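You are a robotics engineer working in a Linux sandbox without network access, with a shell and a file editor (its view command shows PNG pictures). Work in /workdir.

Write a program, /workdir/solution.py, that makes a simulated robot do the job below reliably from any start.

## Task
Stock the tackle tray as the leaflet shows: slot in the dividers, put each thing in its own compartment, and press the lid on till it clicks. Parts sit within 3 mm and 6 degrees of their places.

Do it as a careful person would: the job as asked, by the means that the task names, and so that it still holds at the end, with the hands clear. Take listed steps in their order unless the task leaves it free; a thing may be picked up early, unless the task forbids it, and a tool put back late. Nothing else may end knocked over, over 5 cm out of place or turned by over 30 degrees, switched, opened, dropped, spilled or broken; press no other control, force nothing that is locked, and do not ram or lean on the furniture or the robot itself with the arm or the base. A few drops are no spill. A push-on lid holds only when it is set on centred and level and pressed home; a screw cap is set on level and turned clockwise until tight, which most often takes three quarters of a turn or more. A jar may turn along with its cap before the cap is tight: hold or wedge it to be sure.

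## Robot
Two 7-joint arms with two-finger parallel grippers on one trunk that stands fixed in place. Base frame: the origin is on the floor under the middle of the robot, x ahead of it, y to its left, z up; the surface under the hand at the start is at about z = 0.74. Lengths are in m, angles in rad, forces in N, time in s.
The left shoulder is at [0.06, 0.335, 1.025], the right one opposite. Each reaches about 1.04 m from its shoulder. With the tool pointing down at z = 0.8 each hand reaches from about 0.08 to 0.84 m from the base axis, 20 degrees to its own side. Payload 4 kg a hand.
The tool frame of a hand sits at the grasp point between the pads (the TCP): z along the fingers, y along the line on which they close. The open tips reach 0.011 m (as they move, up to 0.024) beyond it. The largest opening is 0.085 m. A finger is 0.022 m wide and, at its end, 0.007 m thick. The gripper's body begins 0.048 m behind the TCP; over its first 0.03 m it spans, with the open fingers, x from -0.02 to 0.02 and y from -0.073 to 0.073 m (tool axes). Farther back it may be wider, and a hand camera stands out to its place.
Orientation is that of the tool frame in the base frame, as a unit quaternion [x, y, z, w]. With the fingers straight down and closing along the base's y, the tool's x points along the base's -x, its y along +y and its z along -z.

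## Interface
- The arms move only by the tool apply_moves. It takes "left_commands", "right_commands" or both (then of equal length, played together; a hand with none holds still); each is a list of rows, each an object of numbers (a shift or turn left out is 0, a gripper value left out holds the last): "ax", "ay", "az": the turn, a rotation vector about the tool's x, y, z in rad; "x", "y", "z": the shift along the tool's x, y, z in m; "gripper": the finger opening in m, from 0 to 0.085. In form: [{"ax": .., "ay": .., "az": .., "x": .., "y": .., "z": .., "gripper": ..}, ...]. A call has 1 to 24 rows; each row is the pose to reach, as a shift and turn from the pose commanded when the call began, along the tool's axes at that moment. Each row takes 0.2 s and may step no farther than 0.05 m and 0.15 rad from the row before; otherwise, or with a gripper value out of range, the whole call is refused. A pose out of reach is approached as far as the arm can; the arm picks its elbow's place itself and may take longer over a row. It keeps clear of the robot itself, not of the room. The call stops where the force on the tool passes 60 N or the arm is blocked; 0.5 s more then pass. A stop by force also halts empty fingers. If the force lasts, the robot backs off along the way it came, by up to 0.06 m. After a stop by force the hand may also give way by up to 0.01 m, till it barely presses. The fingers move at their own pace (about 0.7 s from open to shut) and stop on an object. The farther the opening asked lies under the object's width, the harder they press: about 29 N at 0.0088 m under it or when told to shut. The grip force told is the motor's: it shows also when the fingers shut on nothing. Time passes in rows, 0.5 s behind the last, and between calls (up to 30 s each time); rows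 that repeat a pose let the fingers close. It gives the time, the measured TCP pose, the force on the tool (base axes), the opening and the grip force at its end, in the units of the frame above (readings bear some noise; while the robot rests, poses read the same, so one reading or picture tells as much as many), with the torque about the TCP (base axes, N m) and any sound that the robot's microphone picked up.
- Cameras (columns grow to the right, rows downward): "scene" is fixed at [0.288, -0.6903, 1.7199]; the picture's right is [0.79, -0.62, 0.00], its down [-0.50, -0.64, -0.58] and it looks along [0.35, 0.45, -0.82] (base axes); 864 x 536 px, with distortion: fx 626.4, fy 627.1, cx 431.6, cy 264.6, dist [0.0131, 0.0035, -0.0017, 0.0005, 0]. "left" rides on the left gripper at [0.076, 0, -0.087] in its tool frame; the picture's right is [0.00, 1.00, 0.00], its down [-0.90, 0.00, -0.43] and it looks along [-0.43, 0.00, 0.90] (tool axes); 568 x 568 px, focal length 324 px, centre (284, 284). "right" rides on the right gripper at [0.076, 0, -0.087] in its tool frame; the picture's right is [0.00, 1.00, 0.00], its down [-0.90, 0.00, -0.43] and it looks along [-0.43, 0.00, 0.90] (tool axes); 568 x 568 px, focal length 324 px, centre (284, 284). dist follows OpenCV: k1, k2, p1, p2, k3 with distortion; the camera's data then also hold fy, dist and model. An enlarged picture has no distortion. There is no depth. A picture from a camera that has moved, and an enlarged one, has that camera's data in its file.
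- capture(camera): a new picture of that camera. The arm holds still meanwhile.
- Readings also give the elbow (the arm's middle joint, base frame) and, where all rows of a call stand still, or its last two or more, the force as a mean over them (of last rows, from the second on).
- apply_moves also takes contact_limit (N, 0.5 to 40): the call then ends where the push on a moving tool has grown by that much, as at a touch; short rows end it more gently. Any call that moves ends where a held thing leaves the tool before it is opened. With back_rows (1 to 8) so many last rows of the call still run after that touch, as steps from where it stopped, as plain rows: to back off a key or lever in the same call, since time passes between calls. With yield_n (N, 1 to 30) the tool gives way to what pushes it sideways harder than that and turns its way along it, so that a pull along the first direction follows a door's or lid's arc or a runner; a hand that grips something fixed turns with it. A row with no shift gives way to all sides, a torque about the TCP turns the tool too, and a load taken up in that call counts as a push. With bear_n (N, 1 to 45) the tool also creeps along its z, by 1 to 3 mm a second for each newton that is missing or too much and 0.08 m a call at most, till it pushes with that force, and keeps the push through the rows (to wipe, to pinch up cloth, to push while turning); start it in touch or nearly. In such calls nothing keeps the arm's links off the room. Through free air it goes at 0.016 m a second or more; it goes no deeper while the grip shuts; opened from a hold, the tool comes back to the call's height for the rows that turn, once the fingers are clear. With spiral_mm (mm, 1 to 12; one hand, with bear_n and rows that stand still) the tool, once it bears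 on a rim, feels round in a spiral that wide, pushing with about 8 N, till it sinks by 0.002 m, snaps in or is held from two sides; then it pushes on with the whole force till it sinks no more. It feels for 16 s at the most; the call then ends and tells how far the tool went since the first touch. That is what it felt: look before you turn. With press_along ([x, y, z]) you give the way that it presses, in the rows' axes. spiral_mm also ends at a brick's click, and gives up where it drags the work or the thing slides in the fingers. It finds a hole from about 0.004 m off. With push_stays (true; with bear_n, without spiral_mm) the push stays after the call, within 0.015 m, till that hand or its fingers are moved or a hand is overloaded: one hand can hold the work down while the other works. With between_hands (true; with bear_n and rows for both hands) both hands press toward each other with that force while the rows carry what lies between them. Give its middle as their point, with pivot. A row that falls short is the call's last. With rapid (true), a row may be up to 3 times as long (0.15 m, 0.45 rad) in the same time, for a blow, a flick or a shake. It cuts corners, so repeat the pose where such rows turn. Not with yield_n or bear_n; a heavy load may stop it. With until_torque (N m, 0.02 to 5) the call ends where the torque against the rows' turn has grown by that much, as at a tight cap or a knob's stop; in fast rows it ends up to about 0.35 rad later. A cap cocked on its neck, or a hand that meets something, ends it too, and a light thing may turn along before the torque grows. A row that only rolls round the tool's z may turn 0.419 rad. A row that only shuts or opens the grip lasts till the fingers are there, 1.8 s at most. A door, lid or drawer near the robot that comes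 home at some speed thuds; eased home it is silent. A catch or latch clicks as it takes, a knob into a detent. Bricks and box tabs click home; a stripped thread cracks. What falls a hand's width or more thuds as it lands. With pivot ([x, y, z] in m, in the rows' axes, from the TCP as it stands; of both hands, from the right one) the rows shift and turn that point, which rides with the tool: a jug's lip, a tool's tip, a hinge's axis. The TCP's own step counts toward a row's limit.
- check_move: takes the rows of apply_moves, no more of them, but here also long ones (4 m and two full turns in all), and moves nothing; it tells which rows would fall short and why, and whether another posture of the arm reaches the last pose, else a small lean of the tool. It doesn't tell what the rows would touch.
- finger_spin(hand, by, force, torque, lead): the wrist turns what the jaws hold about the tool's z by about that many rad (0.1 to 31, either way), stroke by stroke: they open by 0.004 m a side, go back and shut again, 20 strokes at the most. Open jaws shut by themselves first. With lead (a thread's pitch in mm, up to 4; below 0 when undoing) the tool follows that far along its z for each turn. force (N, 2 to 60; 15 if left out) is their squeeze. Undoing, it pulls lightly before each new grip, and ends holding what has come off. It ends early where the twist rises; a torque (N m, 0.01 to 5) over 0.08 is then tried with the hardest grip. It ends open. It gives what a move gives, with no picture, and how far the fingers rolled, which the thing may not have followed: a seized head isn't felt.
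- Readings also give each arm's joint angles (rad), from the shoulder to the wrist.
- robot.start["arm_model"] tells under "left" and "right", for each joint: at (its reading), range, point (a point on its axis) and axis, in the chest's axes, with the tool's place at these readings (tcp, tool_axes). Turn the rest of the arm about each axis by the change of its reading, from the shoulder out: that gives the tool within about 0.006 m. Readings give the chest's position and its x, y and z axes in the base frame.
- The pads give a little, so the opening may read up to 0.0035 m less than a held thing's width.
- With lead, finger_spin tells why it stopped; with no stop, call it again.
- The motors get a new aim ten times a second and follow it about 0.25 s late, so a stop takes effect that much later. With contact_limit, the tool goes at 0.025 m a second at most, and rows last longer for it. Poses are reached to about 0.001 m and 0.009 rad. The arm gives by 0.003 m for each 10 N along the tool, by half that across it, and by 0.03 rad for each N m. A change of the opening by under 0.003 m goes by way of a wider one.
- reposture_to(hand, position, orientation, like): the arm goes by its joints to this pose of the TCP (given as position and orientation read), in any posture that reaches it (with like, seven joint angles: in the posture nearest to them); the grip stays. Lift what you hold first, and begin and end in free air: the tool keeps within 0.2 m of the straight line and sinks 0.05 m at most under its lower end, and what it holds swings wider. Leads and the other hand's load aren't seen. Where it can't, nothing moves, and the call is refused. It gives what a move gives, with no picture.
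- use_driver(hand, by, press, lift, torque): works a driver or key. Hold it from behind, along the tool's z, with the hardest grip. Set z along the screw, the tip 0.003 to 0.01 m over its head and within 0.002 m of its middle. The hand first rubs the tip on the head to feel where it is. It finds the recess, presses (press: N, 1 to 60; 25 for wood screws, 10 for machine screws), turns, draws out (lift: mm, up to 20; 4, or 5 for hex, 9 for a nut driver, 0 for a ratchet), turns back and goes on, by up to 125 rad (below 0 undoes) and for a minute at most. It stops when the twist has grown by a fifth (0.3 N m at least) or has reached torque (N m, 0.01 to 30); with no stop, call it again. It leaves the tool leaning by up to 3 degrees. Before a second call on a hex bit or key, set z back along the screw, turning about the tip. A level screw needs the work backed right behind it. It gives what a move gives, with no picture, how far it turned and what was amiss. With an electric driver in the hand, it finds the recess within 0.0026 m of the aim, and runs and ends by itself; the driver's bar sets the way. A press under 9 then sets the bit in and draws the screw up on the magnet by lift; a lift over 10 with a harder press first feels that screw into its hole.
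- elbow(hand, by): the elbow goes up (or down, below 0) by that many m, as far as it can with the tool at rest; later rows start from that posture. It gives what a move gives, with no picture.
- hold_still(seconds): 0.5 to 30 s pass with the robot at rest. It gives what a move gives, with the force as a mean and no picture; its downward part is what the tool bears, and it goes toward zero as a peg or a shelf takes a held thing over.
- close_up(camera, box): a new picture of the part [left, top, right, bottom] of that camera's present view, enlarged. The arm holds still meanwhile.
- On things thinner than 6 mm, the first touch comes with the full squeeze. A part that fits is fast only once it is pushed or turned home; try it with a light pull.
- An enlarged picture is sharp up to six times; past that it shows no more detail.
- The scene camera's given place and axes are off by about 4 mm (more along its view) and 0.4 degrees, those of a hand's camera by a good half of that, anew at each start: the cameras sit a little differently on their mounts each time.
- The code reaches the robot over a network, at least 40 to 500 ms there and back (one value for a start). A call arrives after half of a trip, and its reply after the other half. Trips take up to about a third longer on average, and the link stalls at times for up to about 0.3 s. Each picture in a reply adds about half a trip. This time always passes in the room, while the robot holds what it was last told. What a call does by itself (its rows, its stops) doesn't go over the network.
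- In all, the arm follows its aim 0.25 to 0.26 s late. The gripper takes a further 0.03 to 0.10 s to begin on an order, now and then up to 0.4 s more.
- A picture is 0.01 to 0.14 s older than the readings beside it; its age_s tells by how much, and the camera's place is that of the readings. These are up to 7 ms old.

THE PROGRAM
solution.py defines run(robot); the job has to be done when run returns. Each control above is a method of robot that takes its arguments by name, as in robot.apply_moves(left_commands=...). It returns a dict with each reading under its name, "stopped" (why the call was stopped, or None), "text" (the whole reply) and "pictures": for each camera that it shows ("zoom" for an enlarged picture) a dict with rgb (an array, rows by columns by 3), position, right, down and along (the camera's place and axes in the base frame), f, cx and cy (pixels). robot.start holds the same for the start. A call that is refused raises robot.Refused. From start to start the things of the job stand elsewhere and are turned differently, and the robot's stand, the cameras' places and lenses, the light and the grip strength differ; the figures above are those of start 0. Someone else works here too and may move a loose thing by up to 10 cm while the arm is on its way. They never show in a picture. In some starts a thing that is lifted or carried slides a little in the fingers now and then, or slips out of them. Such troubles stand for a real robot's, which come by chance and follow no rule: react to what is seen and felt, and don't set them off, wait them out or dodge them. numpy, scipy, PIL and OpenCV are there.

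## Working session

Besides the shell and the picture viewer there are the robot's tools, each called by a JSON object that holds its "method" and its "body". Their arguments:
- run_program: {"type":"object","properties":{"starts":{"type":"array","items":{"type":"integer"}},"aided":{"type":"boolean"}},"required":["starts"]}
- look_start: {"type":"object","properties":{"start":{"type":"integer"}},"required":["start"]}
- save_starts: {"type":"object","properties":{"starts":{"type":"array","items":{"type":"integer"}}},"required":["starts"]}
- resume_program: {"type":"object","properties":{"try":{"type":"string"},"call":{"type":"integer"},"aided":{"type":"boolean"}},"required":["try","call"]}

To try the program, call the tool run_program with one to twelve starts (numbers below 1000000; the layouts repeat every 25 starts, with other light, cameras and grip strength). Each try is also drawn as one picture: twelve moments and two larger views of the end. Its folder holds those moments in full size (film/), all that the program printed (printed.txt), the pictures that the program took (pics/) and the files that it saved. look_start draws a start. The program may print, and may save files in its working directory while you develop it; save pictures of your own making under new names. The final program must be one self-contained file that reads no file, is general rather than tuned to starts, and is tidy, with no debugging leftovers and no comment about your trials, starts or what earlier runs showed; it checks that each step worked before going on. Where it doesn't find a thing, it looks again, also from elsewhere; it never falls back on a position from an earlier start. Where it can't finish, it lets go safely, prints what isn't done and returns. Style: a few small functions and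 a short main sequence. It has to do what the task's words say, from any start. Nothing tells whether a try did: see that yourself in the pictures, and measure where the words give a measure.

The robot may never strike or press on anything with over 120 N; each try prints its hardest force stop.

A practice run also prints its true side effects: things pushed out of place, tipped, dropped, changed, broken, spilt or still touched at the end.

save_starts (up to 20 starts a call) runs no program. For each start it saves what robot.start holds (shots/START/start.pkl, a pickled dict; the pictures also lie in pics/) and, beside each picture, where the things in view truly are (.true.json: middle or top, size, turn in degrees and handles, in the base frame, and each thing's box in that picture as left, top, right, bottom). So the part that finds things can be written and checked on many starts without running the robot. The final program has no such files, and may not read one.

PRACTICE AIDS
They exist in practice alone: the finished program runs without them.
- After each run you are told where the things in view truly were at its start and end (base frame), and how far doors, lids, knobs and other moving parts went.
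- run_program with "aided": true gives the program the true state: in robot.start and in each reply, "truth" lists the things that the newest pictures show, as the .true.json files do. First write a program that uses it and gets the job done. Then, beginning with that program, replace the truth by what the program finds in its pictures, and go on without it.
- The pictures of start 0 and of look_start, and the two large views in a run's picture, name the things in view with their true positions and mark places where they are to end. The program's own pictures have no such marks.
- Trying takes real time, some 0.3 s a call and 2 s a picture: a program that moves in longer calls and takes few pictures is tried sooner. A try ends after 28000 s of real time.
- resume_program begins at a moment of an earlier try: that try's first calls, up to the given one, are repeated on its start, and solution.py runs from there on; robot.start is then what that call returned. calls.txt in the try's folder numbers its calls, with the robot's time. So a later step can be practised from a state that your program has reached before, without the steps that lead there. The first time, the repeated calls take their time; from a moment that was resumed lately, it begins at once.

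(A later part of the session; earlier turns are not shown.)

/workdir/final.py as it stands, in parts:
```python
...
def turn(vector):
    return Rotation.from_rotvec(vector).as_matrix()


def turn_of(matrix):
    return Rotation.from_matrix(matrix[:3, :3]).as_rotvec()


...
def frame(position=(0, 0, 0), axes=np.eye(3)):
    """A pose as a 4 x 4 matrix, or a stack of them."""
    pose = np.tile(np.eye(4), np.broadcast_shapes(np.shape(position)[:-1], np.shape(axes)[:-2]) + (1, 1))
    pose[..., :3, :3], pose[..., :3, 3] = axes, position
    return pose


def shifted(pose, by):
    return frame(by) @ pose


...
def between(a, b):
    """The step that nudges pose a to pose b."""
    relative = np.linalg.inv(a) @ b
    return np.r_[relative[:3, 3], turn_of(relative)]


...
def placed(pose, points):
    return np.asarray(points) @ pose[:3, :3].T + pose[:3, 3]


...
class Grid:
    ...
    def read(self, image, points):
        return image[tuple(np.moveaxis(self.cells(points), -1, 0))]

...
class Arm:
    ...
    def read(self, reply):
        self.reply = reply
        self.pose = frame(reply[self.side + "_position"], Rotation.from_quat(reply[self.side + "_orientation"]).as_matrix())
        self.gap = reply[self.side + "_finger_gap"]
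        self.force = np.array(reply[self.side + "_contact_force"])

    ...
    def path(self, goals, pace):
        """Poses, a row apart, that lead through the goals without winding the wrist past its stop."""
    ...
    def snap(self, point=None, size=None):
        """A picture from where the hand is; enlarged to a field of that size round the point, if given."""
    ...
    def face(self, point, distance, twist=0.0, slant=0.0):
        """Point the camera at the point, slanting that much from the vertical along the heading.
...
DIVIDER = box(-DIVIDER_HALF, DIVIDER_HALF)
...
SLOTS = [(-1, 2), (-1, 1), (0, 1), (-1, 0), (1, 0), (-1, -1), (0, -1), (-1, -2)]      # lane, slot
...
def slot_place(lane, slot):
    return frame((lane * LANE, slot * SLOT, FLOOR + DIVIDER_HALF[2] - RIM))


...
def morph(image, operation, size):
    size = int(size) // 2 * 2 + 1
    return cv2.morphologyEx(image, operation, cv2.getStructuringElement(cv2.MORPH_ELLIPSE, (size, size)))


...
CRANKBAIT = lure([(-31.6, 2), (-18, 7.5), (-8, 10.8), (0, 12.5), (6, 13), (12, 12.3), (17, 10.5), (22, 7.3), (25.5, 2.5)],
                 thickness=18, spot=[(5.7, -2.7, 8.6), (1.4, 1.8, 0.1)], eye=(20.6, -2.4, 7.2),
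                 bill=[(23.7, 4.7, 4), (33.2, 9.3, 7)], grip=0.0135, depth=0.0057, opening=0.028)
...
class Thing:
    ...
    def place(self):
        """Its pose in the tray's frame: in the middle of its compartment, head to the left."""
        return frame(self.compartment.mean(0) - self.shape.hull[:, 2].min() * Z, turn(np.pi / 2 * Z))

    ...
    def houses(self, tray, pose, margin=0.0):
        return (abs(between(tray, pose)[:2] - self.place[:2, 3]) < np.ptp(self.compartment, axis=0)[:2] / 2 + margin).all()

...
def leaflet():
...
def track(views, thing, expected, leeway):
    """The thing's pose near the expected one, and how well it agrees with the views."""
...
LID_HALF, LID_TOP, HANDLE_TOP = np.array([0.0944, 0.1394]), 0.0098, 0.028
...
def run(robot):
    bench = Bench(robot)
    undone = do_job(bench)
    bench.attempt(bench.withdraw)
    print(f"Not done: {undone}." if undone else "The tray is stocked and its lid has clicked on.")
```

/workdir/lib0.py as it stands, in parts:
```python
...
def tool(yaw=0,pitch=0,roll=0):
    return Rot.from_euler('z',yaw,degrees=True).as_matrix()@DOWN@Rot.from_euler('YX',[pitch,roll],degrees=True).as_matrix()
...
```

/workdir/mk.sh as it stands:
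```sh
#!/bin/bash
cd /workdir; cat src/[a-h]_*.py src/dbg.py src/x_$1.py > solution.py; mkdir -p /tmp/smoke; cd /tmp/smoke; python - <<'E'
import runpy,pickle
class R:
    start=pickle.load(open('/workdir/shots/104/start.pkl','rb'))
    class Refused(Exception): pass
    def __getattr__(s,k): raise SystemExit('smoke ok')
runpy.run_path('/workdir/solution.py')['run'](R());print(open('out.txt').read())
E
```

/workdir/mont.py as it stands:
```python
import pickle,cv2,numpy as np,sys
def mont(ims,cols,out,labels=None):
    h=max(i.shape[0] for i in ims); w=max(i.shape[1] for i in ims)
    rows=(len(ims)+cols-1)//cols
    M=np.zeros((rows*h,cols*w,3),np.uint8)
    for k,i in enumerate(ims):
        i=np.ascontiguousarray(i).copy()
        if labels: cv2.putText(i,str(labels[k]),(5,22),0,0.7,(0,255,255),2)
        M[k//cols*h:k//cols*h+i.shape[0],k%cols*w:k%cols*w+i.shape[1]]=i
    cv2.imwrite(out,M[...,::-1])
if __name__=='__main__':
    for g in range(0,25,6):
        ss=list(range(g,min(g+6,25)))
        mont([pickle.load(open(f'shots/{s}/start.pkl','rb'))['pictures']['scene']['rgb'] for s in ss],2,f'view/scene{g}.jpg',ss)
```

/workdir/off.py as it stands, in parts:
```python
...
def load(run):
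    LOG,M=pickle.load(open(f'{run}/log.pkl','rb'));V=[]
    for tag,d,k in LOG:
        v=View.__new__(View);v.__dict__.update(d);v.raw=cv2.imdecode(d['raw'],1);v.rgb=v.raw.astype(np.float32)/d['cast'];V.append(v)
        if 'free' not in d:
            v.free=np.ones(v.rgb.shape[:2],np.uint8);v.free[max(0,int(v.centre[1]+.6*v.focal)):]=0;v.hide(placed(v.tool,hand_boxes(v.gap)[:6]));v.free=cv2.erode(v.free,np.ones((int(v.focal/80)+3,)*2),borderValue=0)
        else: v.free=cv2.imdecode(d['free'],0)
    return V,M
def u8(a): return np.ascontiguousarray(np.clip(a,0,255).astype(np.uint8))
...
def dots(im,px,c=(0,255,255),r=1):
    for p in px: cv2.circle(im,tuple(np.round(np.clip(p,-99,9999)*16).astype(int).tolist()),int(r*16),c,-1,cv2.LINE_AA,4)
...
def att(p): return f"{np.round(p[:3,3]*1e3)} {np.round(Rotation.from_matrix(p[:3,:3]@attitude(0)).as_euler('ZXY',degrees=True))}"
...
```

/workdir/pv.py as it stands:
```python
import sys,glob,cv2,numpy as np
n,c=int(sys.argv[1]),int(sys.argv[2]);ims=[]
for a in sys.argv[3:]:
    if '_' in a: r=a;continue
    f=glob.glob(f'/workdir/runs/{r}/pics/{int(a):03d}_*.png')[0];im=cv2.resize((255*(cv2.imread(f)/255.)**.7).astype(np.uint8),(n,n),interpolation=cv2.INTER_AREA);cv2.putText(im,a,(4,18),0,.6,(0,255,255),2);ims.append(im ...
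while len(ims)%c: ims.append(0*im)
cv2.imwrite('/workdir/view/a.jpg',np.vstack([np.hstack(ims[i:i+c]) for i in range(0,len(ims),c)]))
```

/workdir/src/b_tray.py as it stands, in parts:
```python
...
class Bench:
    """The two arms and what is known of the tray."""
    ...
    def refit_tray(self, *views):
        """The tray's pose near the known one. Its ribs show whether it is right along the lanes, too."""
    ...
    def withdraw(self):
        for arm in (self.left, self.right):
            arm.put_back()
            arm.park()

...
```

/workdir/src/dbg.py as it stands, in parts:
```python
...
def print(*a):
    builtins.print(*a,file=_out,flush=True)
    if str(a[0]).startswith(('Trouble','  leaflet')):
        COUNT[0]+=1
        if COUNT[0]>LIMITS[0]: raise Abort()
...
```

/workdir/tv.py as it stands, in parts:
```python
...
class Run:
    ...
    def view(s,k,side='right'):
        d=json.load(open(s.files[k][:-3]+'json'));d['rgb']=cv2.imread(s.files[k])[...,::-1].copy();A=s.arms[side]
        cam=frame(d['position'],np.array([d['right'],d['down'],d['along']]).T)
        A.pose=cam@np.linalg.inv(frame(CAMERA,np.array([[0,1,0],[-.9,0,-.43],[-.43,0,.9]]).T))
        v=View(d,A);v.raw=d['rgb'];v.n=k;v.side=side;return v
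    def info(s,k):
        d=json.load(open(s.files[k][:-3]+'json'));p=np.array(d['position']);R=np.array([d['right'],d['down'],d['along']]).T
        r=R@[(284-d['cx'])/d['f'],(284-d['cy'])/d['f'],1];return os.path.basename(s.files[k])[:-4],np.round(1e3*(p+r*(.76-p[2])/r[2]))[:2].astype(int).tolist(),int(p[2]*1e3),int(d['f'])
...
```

View /workdir/view/a.jpg

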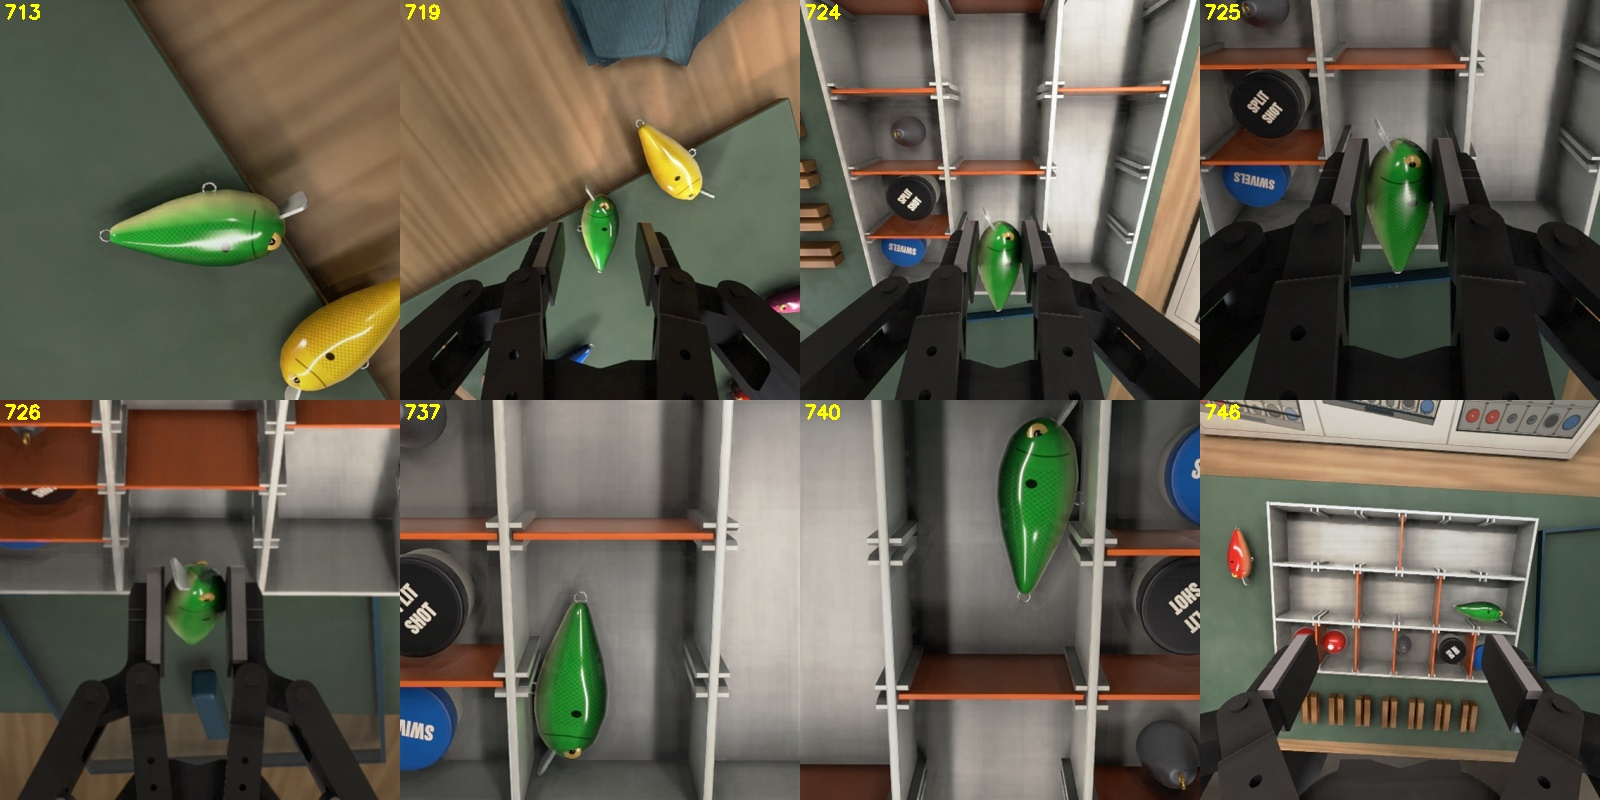

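```bash
cd /workdir && cat > t42.py <<'E'
from tv import *
from multiprocessing import Pool
O=pickle.load(open('t41_048.pkl','rb'))
def job(run):
    R=Run(run);out=[];off.print=lambda *a:None
    B=Bench.__new__(Bench);B.tray=R.tray
    for a,b,c in zip(R.keys,R.keys[1:],R.keys[2:]):
        I=[R.info(k) for k in (a,b,c)]
        if a<255 or 'zoom' in I[0][0] or 'zoom' not in I[1][0] or 'zoom' not in I[2][0] or c-a>3 or I[1][3]>600 or I[1][3]<400: continue
        side=I[0][0].split('_')[1];v0=R.view(a,side);tool=R.arms[side].pose;tool=frame(tool[:3,3],turn(turn_of(tool)))
        try: B.tray=B.refit_tray(v0)
        except Trouble: continue
        th=next((t for t in leaflet() if t.houses(B.tray,tool)),None)
        if th is None or th.shape is not CRANKBAIT: continue
        views=[R.view(b,side),R.view(c,'left' if side=='right' else 'right')]
        try: views[1].pose = B.tray @ np.linalg.inv(B.refit_tray(views[1])) @ views[1].pose
        except Trouble: pass
        pose,ag=track(views,th,shifted(B.tray@th.place,.052*Z),[.003]*3+[.06]*3)
        nxt=next((o for o in O if o[0]==run and o[2]>c and o[1]==th.name),None)
        out.append(f"{run[-3:]} {a} {th.name[:3]} {side[0]} {att(np.linalg.inv(B.tray)@tool)} held {np.round(between(shifted(B.tray@th.place,.052*Z),pose)*[1e3,1e3,1e3,57,57,57],1)} {ag:.2f} -> "+(f"{nxt[2]} {np.round(nxt[3][:2],1)} {nxt[4]:.0f}" if nxt else ''))
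    return out
for l in sum(Pool(2).map(job,[os.path.basename(r) for r in sorted(glob.glob(f'runs/048_*'))]),[]): print(' '.join(l.split()))
E
time python t42.py
```

```text
279 587 yel r [ 1. 18. 44.] [-90. 0. -12.] held [ 2. -0.9 1.2 -0.3 1.7 -0.1] 0.84 -> 601 [-0.5 0.5] 0
279 644 red r [ -1. 104. 43.] [-90. 3. 0.] held [ 0.4 0.3 -0.1 0.4 0.4 -0.6] 0.81 -> 659 [ 0.2 -0.4] 0
280 551 yel r [-0. 14. 44.] [-90. -0. -0.] held [ 0.7 0.4 0.6 -1.2 1.5 -0.3] 0.83 -> 562 [0.5 0.3] 1
281 724 gre r [ 2. -78. 43.] [90. 1. -4.] held [-0.8 -0.9 0.5 0. 4.2 -0.7] 0.72 -> 752 [-3.1 -3.5] 96
281 875 red r [ 1. 99. 44.] [-90. -3. -0.] held [-3. 0.5 -0.6 -0.9 0.6 0.2] 0.81 -> 890 [-0.2 0.5] 1
281 971 gre r [ 2. -78. 43.] [90. 0. 0.] held [-0.6 -1.2 0.9 -0.2 0.9 0.6] 0.74 -> 985 [0.6 0.3] 1
282 596 yel r [ 3. 14. 42.] [-90. 0. -0.] held [-0.5 -2.6 0.1 -0. 1.8 0.4] 0.82 -> 614 [-0.4 0.5] 0
283 608 yel r [-3. 14. 44.] [-90. 6. -0.] held [ 0.3 1.6 1. -0.8 0.8 -0.2] 0.81 -> 618 [ 0.5 -0.1] 0
283 636 red r [ 0. 106. 44.] [-90. 0. -0.] held [ 1.3 -0.6 -1.4 -1.1 0.8 0.6] 0.82 -> 650 [-0.7 0. ] 1
284 576 yel r [ 0. 14. 44.] [-90. 0. -0.] held [ 0.5 -0.4 0.7 -0.4 1. -0.9] 0.83 -> 590 [-1.6 -0.5] 1
284 608 red r [ 1. 106. 43.] [-90. 0. -0.] held [ 2.2 -0.8 -2.9 0. 0.6 1.1] 0.84 -> 619 [-0.9 -0.2] 1
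285 547 yel r [-1. 12. 45.] [-90. 0. 2.] held [ 0. 1.1 1.4 0.1 0.7 -0.9] 0.79 -> 563 [-0.4 -0.8] 1
286 626 yel r [-1. 14. 44.] [-90. -0. 1.] held [ 1.6 0.9 -1.8 -0.3 0.5 0.4] 0.82 -> 639 [-0.5 -0.1] 0
286 864 red r [ -0. 104. 42.] [-90. -0. -1.] held [ 0.7 0.6 -2.2 0.4 0.8 -0.8] 0.83 -> 875 [ 0.2 -0. ] 0
287 634 yel l [-2. 14. 43.] [90. -6. 6.] held [-0.1 0.6 1. 0.1 -0.6 -1.2] 0.75 -> 651 [ 0.6 -0.8] 1
288 591 yel r [-0. 14. 45.] [-90. -0. -0.] held [ 1. 0.3 1.8 0.4 1.8 -0.2] 0.83 -> 603 [-0.5 -0.1] 1
289 532 yel r [ 2. 13. 43.] [-90. 1. -0.] held [-0.4 -1.8 -0.8 -0.3 1.5 -0. ] 0.82 -> 549 [-1.1 -0.3] 1
289 572 red r [ -2. 105. 42.] [-90. -0. -1.] held [ 0.1 2.6 -3.3 0.9 1.3 0.7] 0.81 -> 587 [ 0.9 -0.7] 1
290 500 yel r [ 0. 13. 43.] [-90. -1. -0.] held [-0.3 0.4 -0.9 -0.8 1.1 -0.7] 0.81 -> 514 [-0.5 0.6] 0
290 531 red r [ 1. 105. 43.] [-90. 0. -1.] held [ 1.1 -0.4 -2.3 -0.4 0.4 0.9] 0.80 -> 542 [ 0.4 -0.1] 0
real	0m21.211s
user	0m39.881s
sys	0m0.559s
```

```bash
cd /workdir && cat > t43.py <<'E'
import glob,re,numpy as np
rows=[]
for f in sorted(glob.glob('runs/0[2-4]*/out.txt')):
    L=open(f).read().split('\n');name=mv=tr=''
    for i,l in enumerate(L):
        if l and l[0] not in ' TE': name=l
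        if l.startswith('  move'): mv=l
        if l.startswith('  track'): tr=l
        if l.startswith('  laid') and i+1<len(L) and L[i+1].startswith('  released'):
            _,a,b=L[i+1].split();nxt=[x for x in L[i+2:i+7] if x.startswith(('  error','Trouble'))][:1]
            rows.append((float(a),float(b),f[5:-8],' '.join(name.split()[:2]),' '.join(mv.split('put')[-1].split()),' '.join(tr.split(']')[1].split()),' '.join(l.split()[1:])[:50],nxt[0][:22] if nxt else ''))
for a in sorted({r[0] for r in rows}):
    R=sorted([r for r in rows if r[0]==a],key=lambda r:r[1]);print(a,len(R),np.percentile([r[1] for r in R],[0,5,25,50,100]))
    if a in(.028,.03):
        for k,r in enumerate(R):
            bad='Trouble' in r[-1] or (r[-1] and float(r[-1].split()[1])>4)
            if k<4 or bad and a==.028: print('   ',*r[1:])
E
python t43.py; grep -c "tray is not where" runs/0[34]*/out.txt | grep -v ":0"
```

```text
0.023 68 [0.0222 0.0226 0.0228 0.023  0.024 ]
0.025 68 [0.0246 0.0249 0.025  0.0252 0.0258]
0.028 88 [0.0254   0.0263   0.027675 0.028    0.0286  ]
    0.0254 021_start94 red crankbait [684. -74. 781.] [-91. 1. 1.] [ 1.7 0.51 -0.54 0.02 -0.04 0.47 [0.55 0.19 0.45] [-0.5 0.2 0.6] 25.4 []   error 1.5 1.0 [-1.48
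    0.026 021_start91 yellow crankbait [ 684. -269. 781.] [-89. -0. -0.] [ 0.59 -0.09 -0.4 -0.63 1.49 -0.49 [ 0.42 -0.76 0.8 ] [0.2 0.7 1.2] 25.6 []   error 0.2 0.2 [-0.21
    0.0261 021_start94 yellow crankbait [ 683. -158. 781.] [-91. -3. -17.] [ 0.35 0.69 -0.91 -0.3 1.41 0.54 [ 0.47 -0.14 -0.55] [-1.1 -0.5 2. ] 25.8 []   error 1.5 1.6 [-0.74
    0.0262 021_start77 green crankbait [ 706. -300. 783.] [-87. 0. -11.] [ 1.47 0.35 0.18 -0.3 2.65 -0.54 [0.66 0.54 0.29] [-0.8 -0.7 0. ] 25.4 []   error 0.3 1.4 [-0.01
0.03 67 [0.0293  0.0294  0.02975 0.0299  0.0306 ]
    0.0293 021_start91 second bobber [ 625. -209. 785.] [90. -2. 22.] [ 0.1 0.25 -0.12 -0.07 -0.34 0.11 [-0.15 -0.51 -1.25] [-0.7 0.1 0.8] 28.1 []   error 1.1 0.7 [ -0.3
    0.0293 021_start97 second bobber [ 572. -164. 786.] [-90. -0. -2.] [-0.25 -0.26 -0.56 -0.75 -0.19 0.42 [ 0.28 -0.09 -0.4 ] [0.1 0.9 0.2] 28.1 []   error 0.8 1.7 [-0.79
    0.0293 036_start216 second bobber [ 623. -205. 784.] [90. -1. 23.] [-0.04 -1.28 0.28 -0.09 -0.28 -0.33 [-0.21 -1.6 -0.02] [-0.4 -0.2 0.2] 27.6 []   error 1.8 0.4 [ -1.5
    0.0294 021_start91 first bobber [ 622. -164. 787.] [91. -1. 16.] [ 0.29 -0.89 -0. -0.1 0.66 0.14 [ 0.61 0.22 -1.13] [-0.4 0.4 -0.2] 28.5 []   error 0.9 2.6 [ -0.3
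0.037 22 [0.0354   0.036705 0.0369   0.03725  0.0377  ]
0.04 47 [0.039   0.0395  0.04005 0.0402  0.0436 ]
runs/036_start212/out.txt:1
runs/047_start255/out.txt:1
runs/047_start256/out.txt:1
runs/047_start265/out.txt:1
```

```bash
cd /workdir && cat > src/x_leaf.py <<'E'
def run(robot):
    b=Bench(robot);b.withdraw();p=np.array([.825,-.41,.80])
    b.right.face(p,.25,0,.5);b.right.snap();b.right.snap(p,.16)
    for dy in (-.035,0,.035): b.right.snap(p+dy*Y,.09)
E
./mk.sh leaf
```

```text
smoke ok
```

{"method": "run_program", "body": {"starts": [290], "aided": true}}

```text
start 290: the program ran to its end; ended at 21 s after 10 calls; force stops 0; side effects: none; picture: runs/049_start290/film.png
truly, at the start (base frame, m): divider middle [0.47, -0.154, 0.767], turned 0.0 degrees; divider middle [0.47, -0.19, 0.767], turned 0.0 degrees; divider middle [0.47, -0.226, 0.767], turned 0.0 degrees; divider middle [0.47, -0.262, 0.767], turned 0.0 degrees; divider middle [0.47, -0.298, 0.767], turned 0.0 degrees; divider middle [0.47, -0.334, 0.767], turned 0.0 degrees; divider middle [0.47, -0.37, 0.767], turned 0.0 degrees; divider middle [0.47, -0.406, 0.767], turned 0.0 degrees; blue minnow lure middle [0.727, 0.105, 0.758], turned 92.0 degrees; pink minnow lure middle [0.662, 0.053, 0.758], turned -111.0 degrees; red crankbait middle [0.508, -0.055, 0.759], turned 54.0 degrees; yellow crankbait middle [0.55, 0.144, 0.749], turned 173.0 degrees; green crankbait middle [0.777, 0.072, 0.75], turned -77.0 degrees; round bobber middle [0.552, 0.046, 0.766], turned 158.0 degrees; round bobber middle [0.395, -0.223, 0.756], turned -37.0 degrees; bell sinker middle [0.725, -0.023, 0.762], turned 88.0 degrees
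truly, at the end (base frame, m): divider middle [0.47, -0.154, 0.767], turned 0.0 degrees; divider middle [0.47, -0.19, 0.767], turned 0.0 degrees; divider middle [0.47, -0.226, 0.767], turned 0.0 degrees; divider middle [0.47, -0.262, 0.767], turned 0.0 degrees; blue minnow lure middle [0.727, 0.105, 0.758], turned 92.0 degrees; pink minnow lure middle [0.662, 0.053, 0.758], turned -111.0 degrees; red crankbait middle [0.508, -0.055, 0.759], turned 54.0 degrees; yellow crankbait middle [0.55, 0.144, 0.749], turned 173.0 degrees; green crankbait middle [0.777, 0.072, 0.75], turned -77.0 degrees; round bobber middle [0.552, 0.046, 0.766], turned 158.0 degrees; round bobber middle [0.395, -0.223, 0.756], turned -37.0 degrees; bell sinker middle [0.725, -0.023, 0.762], turned 88.0 degrees; bell sinker middle [0.434, 0.03, 0.762], turned 4.0 degrees; split shot pot middle [0.397, -0.325, 0.756], turned -178.0 degrees; swivel pot middle [0.609, -0.058, 0.761], turned -137.0 degrees; tray lid middle [0.635, -0.591, 0.763], turned 105.0 degrees
```

```bash
cd /workdir && cp final.py solution.py; ls runs/049_start290/pics/*.png; python pv.py 568 3 049_start290 $(ls runs/049_start290/pics/*.png | sed 's/.*\///; s/_.*//' | grep -v 000)
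```

```text
runs/049_start290/pics/000_left.png
runs/049_start290/pics/000_right.png
runs/049_start290/pics/000_scene.png
runs/049_start290/pics/008_right.png
runs/049_start290/pics/010_zoom.png
runs/049_start290/pics/011_zoom.png
runs/049_start290/pics/012_zoom.png
runs/049_start290/pics/013_zoom.png
```

View /workdir/view/a.jpg

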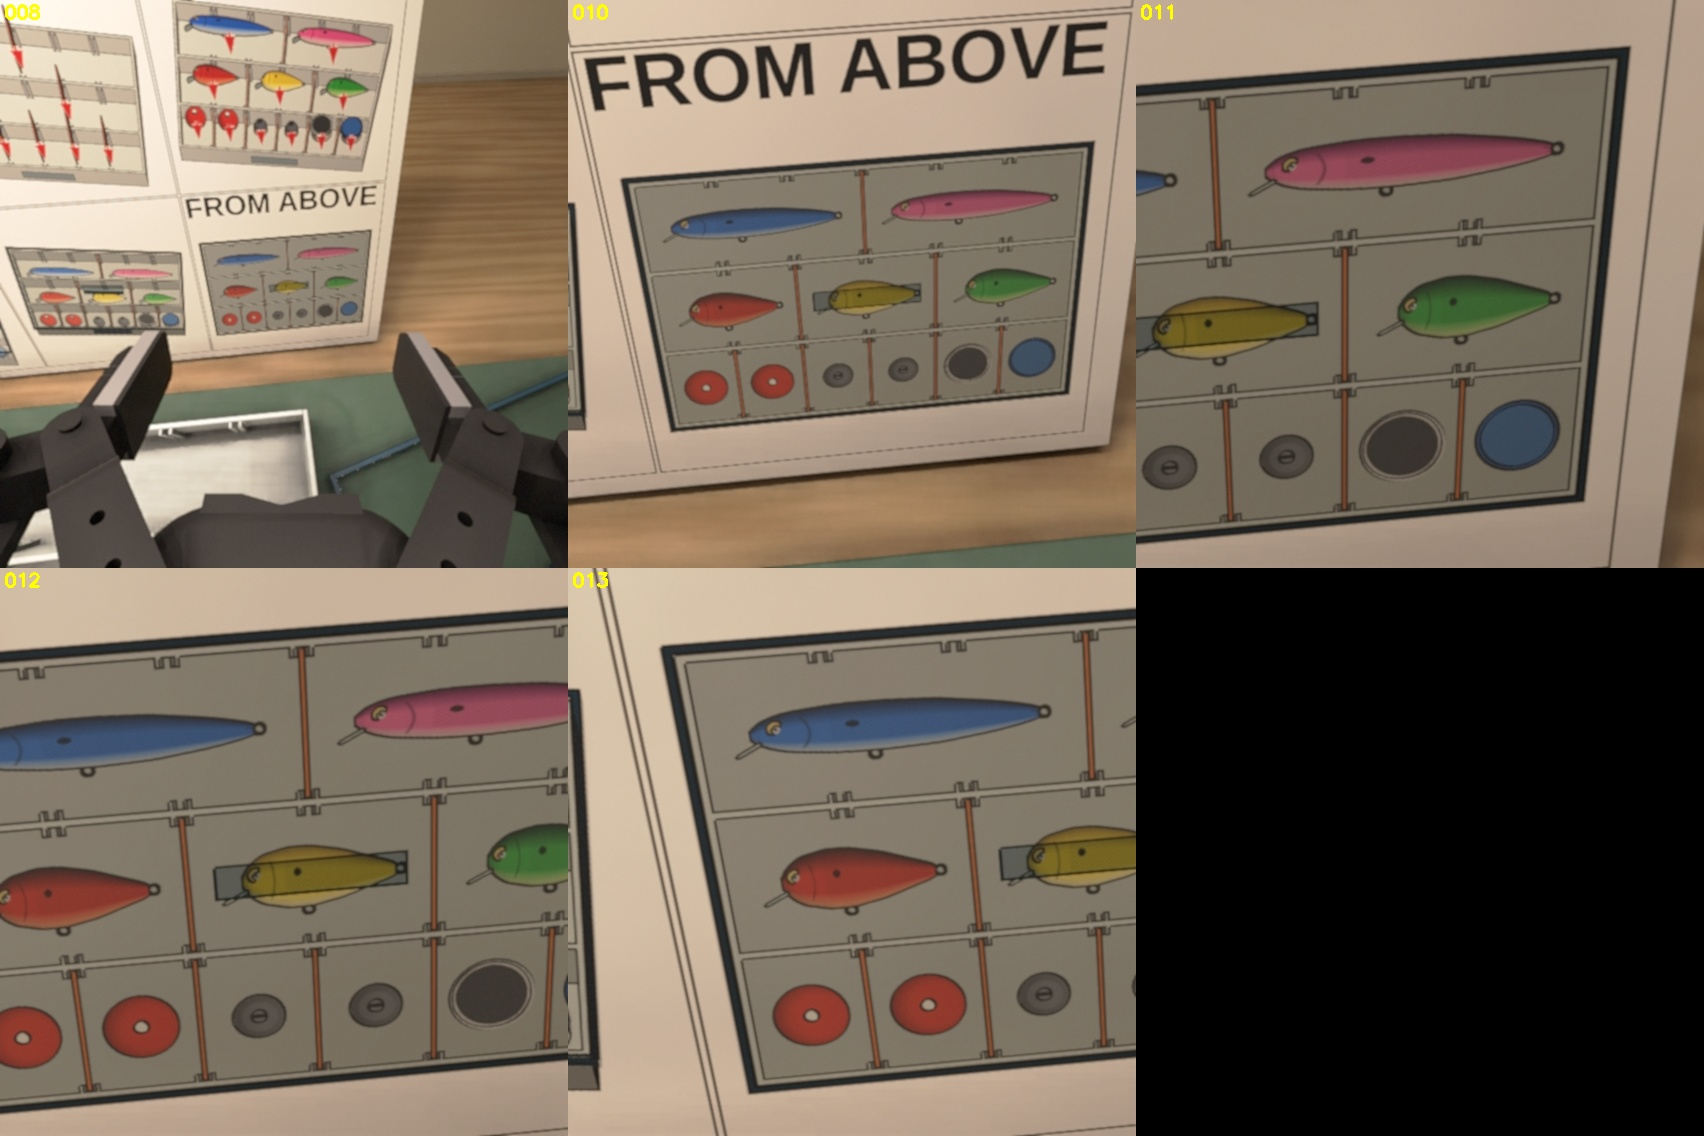

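```bash
cd /workdir && cat > t44.py <<'E'
from off import *
import json
D='runs/049_start290/pics/'
def K(n): d=json.load(open(D+f'{n:03d}_zoom.json'));return np.array([[d['f'],0,d['cx']-.5],[0,d['f'],d['cy']-.5],[0,0,1]])
S=6.  # px per mm ; u=(150-y)*S, v=(105-x)*S
def px(p): p=np.asarray(p)*1e3;return np.stack([(150-p[...,1])*S,(105-p[...,0])*S],-1)
hx,hy=LID_HALF+.0013
H=cv2.getPerspectiveTransform(np.float32(px([(hx,hy),(hx,-hy),(-hx,-hy),(-hx,hy)])),np.float32([(53,179),(526.5,141),(500.5,394),(103.5,431.5)]))
def mosaic(H):
    acc=0;w=0
    for n in (11,12,13):
        M=K(n)@np.linalg.inv(K(10))@H;im=cv2.imread(D+f'{n:03d}_zoom.png').astype(np.float32);f=cv2.WARP_INVERSE_MAP|cv2.INTER_CUBIC
        acc=acc+cv2.warpPerspective(im,M,(1800,1260),flags=f);w=w+cv2.warpPerspective(np.ones_like(im),M,(1800,1260),flags=f)
    return acc/np.maximum(w,1e-3)
# refine with the symmetric round things and the dividers
things=leaflet()
for it in range(3):
    im=mosaic(H);b,g,r=np.moveaxis(cv2.GaussianBlur(im,(0,0),1.5),-1,0);src=[];dst=[];red=np.maximum(np.log(r/g)-.25,0)
    T=np.zeros(im.shape[:2],np.float32)
    cv2.fillConvexPoly(T,np.int32(px([(hx,hy),(hx,-hy),(-hx,-hy),(-hx,hy)])*16),1,cv2.LINE_8,4);a,c=hx-.0035,hy-.0035
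    cv2.fillConvexPoly(T,np.int32(px([(a,c),(a,-c),(-a,-c),(-a,c)])*16),0,cv2.LINE_8,4)
    for l,s in SLOTS: cv2.fillConvexPoly(T,cv2.convexHull(np.int32(px(placed(slot_place(l,s),DIVIDER))*16)),1,cv2.LINE_8,4)
    I=np.maximum(np.clip((45-g)/25,0,1)*morph(T,cv2.MORPH_DILATE,15),np.clip(red*3,0,1)*morph(T,cv2.MORPH_DILATE,15)).astype(np.float32)
    _,W=cv2.findTransformECC(T,I,np.eye(3,dtype=np.float32),cv2.MOTION_HOMOGRAPHY,(3,50,1e-6),None,9);H=H@W
im=mosaic(H);o=u8(255*(im/255).clip(0)**.6)
b,g,r=np.moveaxis(cv2.GaussianBlur(im,(0,0),1.5),-1,0);red=np.maximum(np.log(r/g)-.25,0)
for l,s in SLOTS:
    u,v=px(slot_place(l,s)[:3,3]).astype(int);p=red[v-120:v+120,u-18:u+19].mean(0);print(round((p@np.arange(-18,19))/p.sum()/S,2),end=' ')
for t in things:
    P=px(placed(t.place,t.shape.hull));cv2.polylines(o,[cv2.convexHull(np.int32(P*16))],True,(0,255,255),1,cv2.LINE_AA,4)
    for paint,s,w in t.shape.patches:
        if w>1.5: dots(o,px(placed(t.place,s[:,:3]))[::2],(255,255,0),.8)
    c=px(t.place[:3,3]).astype(int);cv2.line(o,(c[0],c[1]-150),(c[0],c[1]+150),(255,255,255))
cv2.imwrite('view/a.jpg',o)
E
python t44.py
```

```text
0.34 0.16 0.2 0.0 0.0 -0.16 -0.2 -0.36 
```

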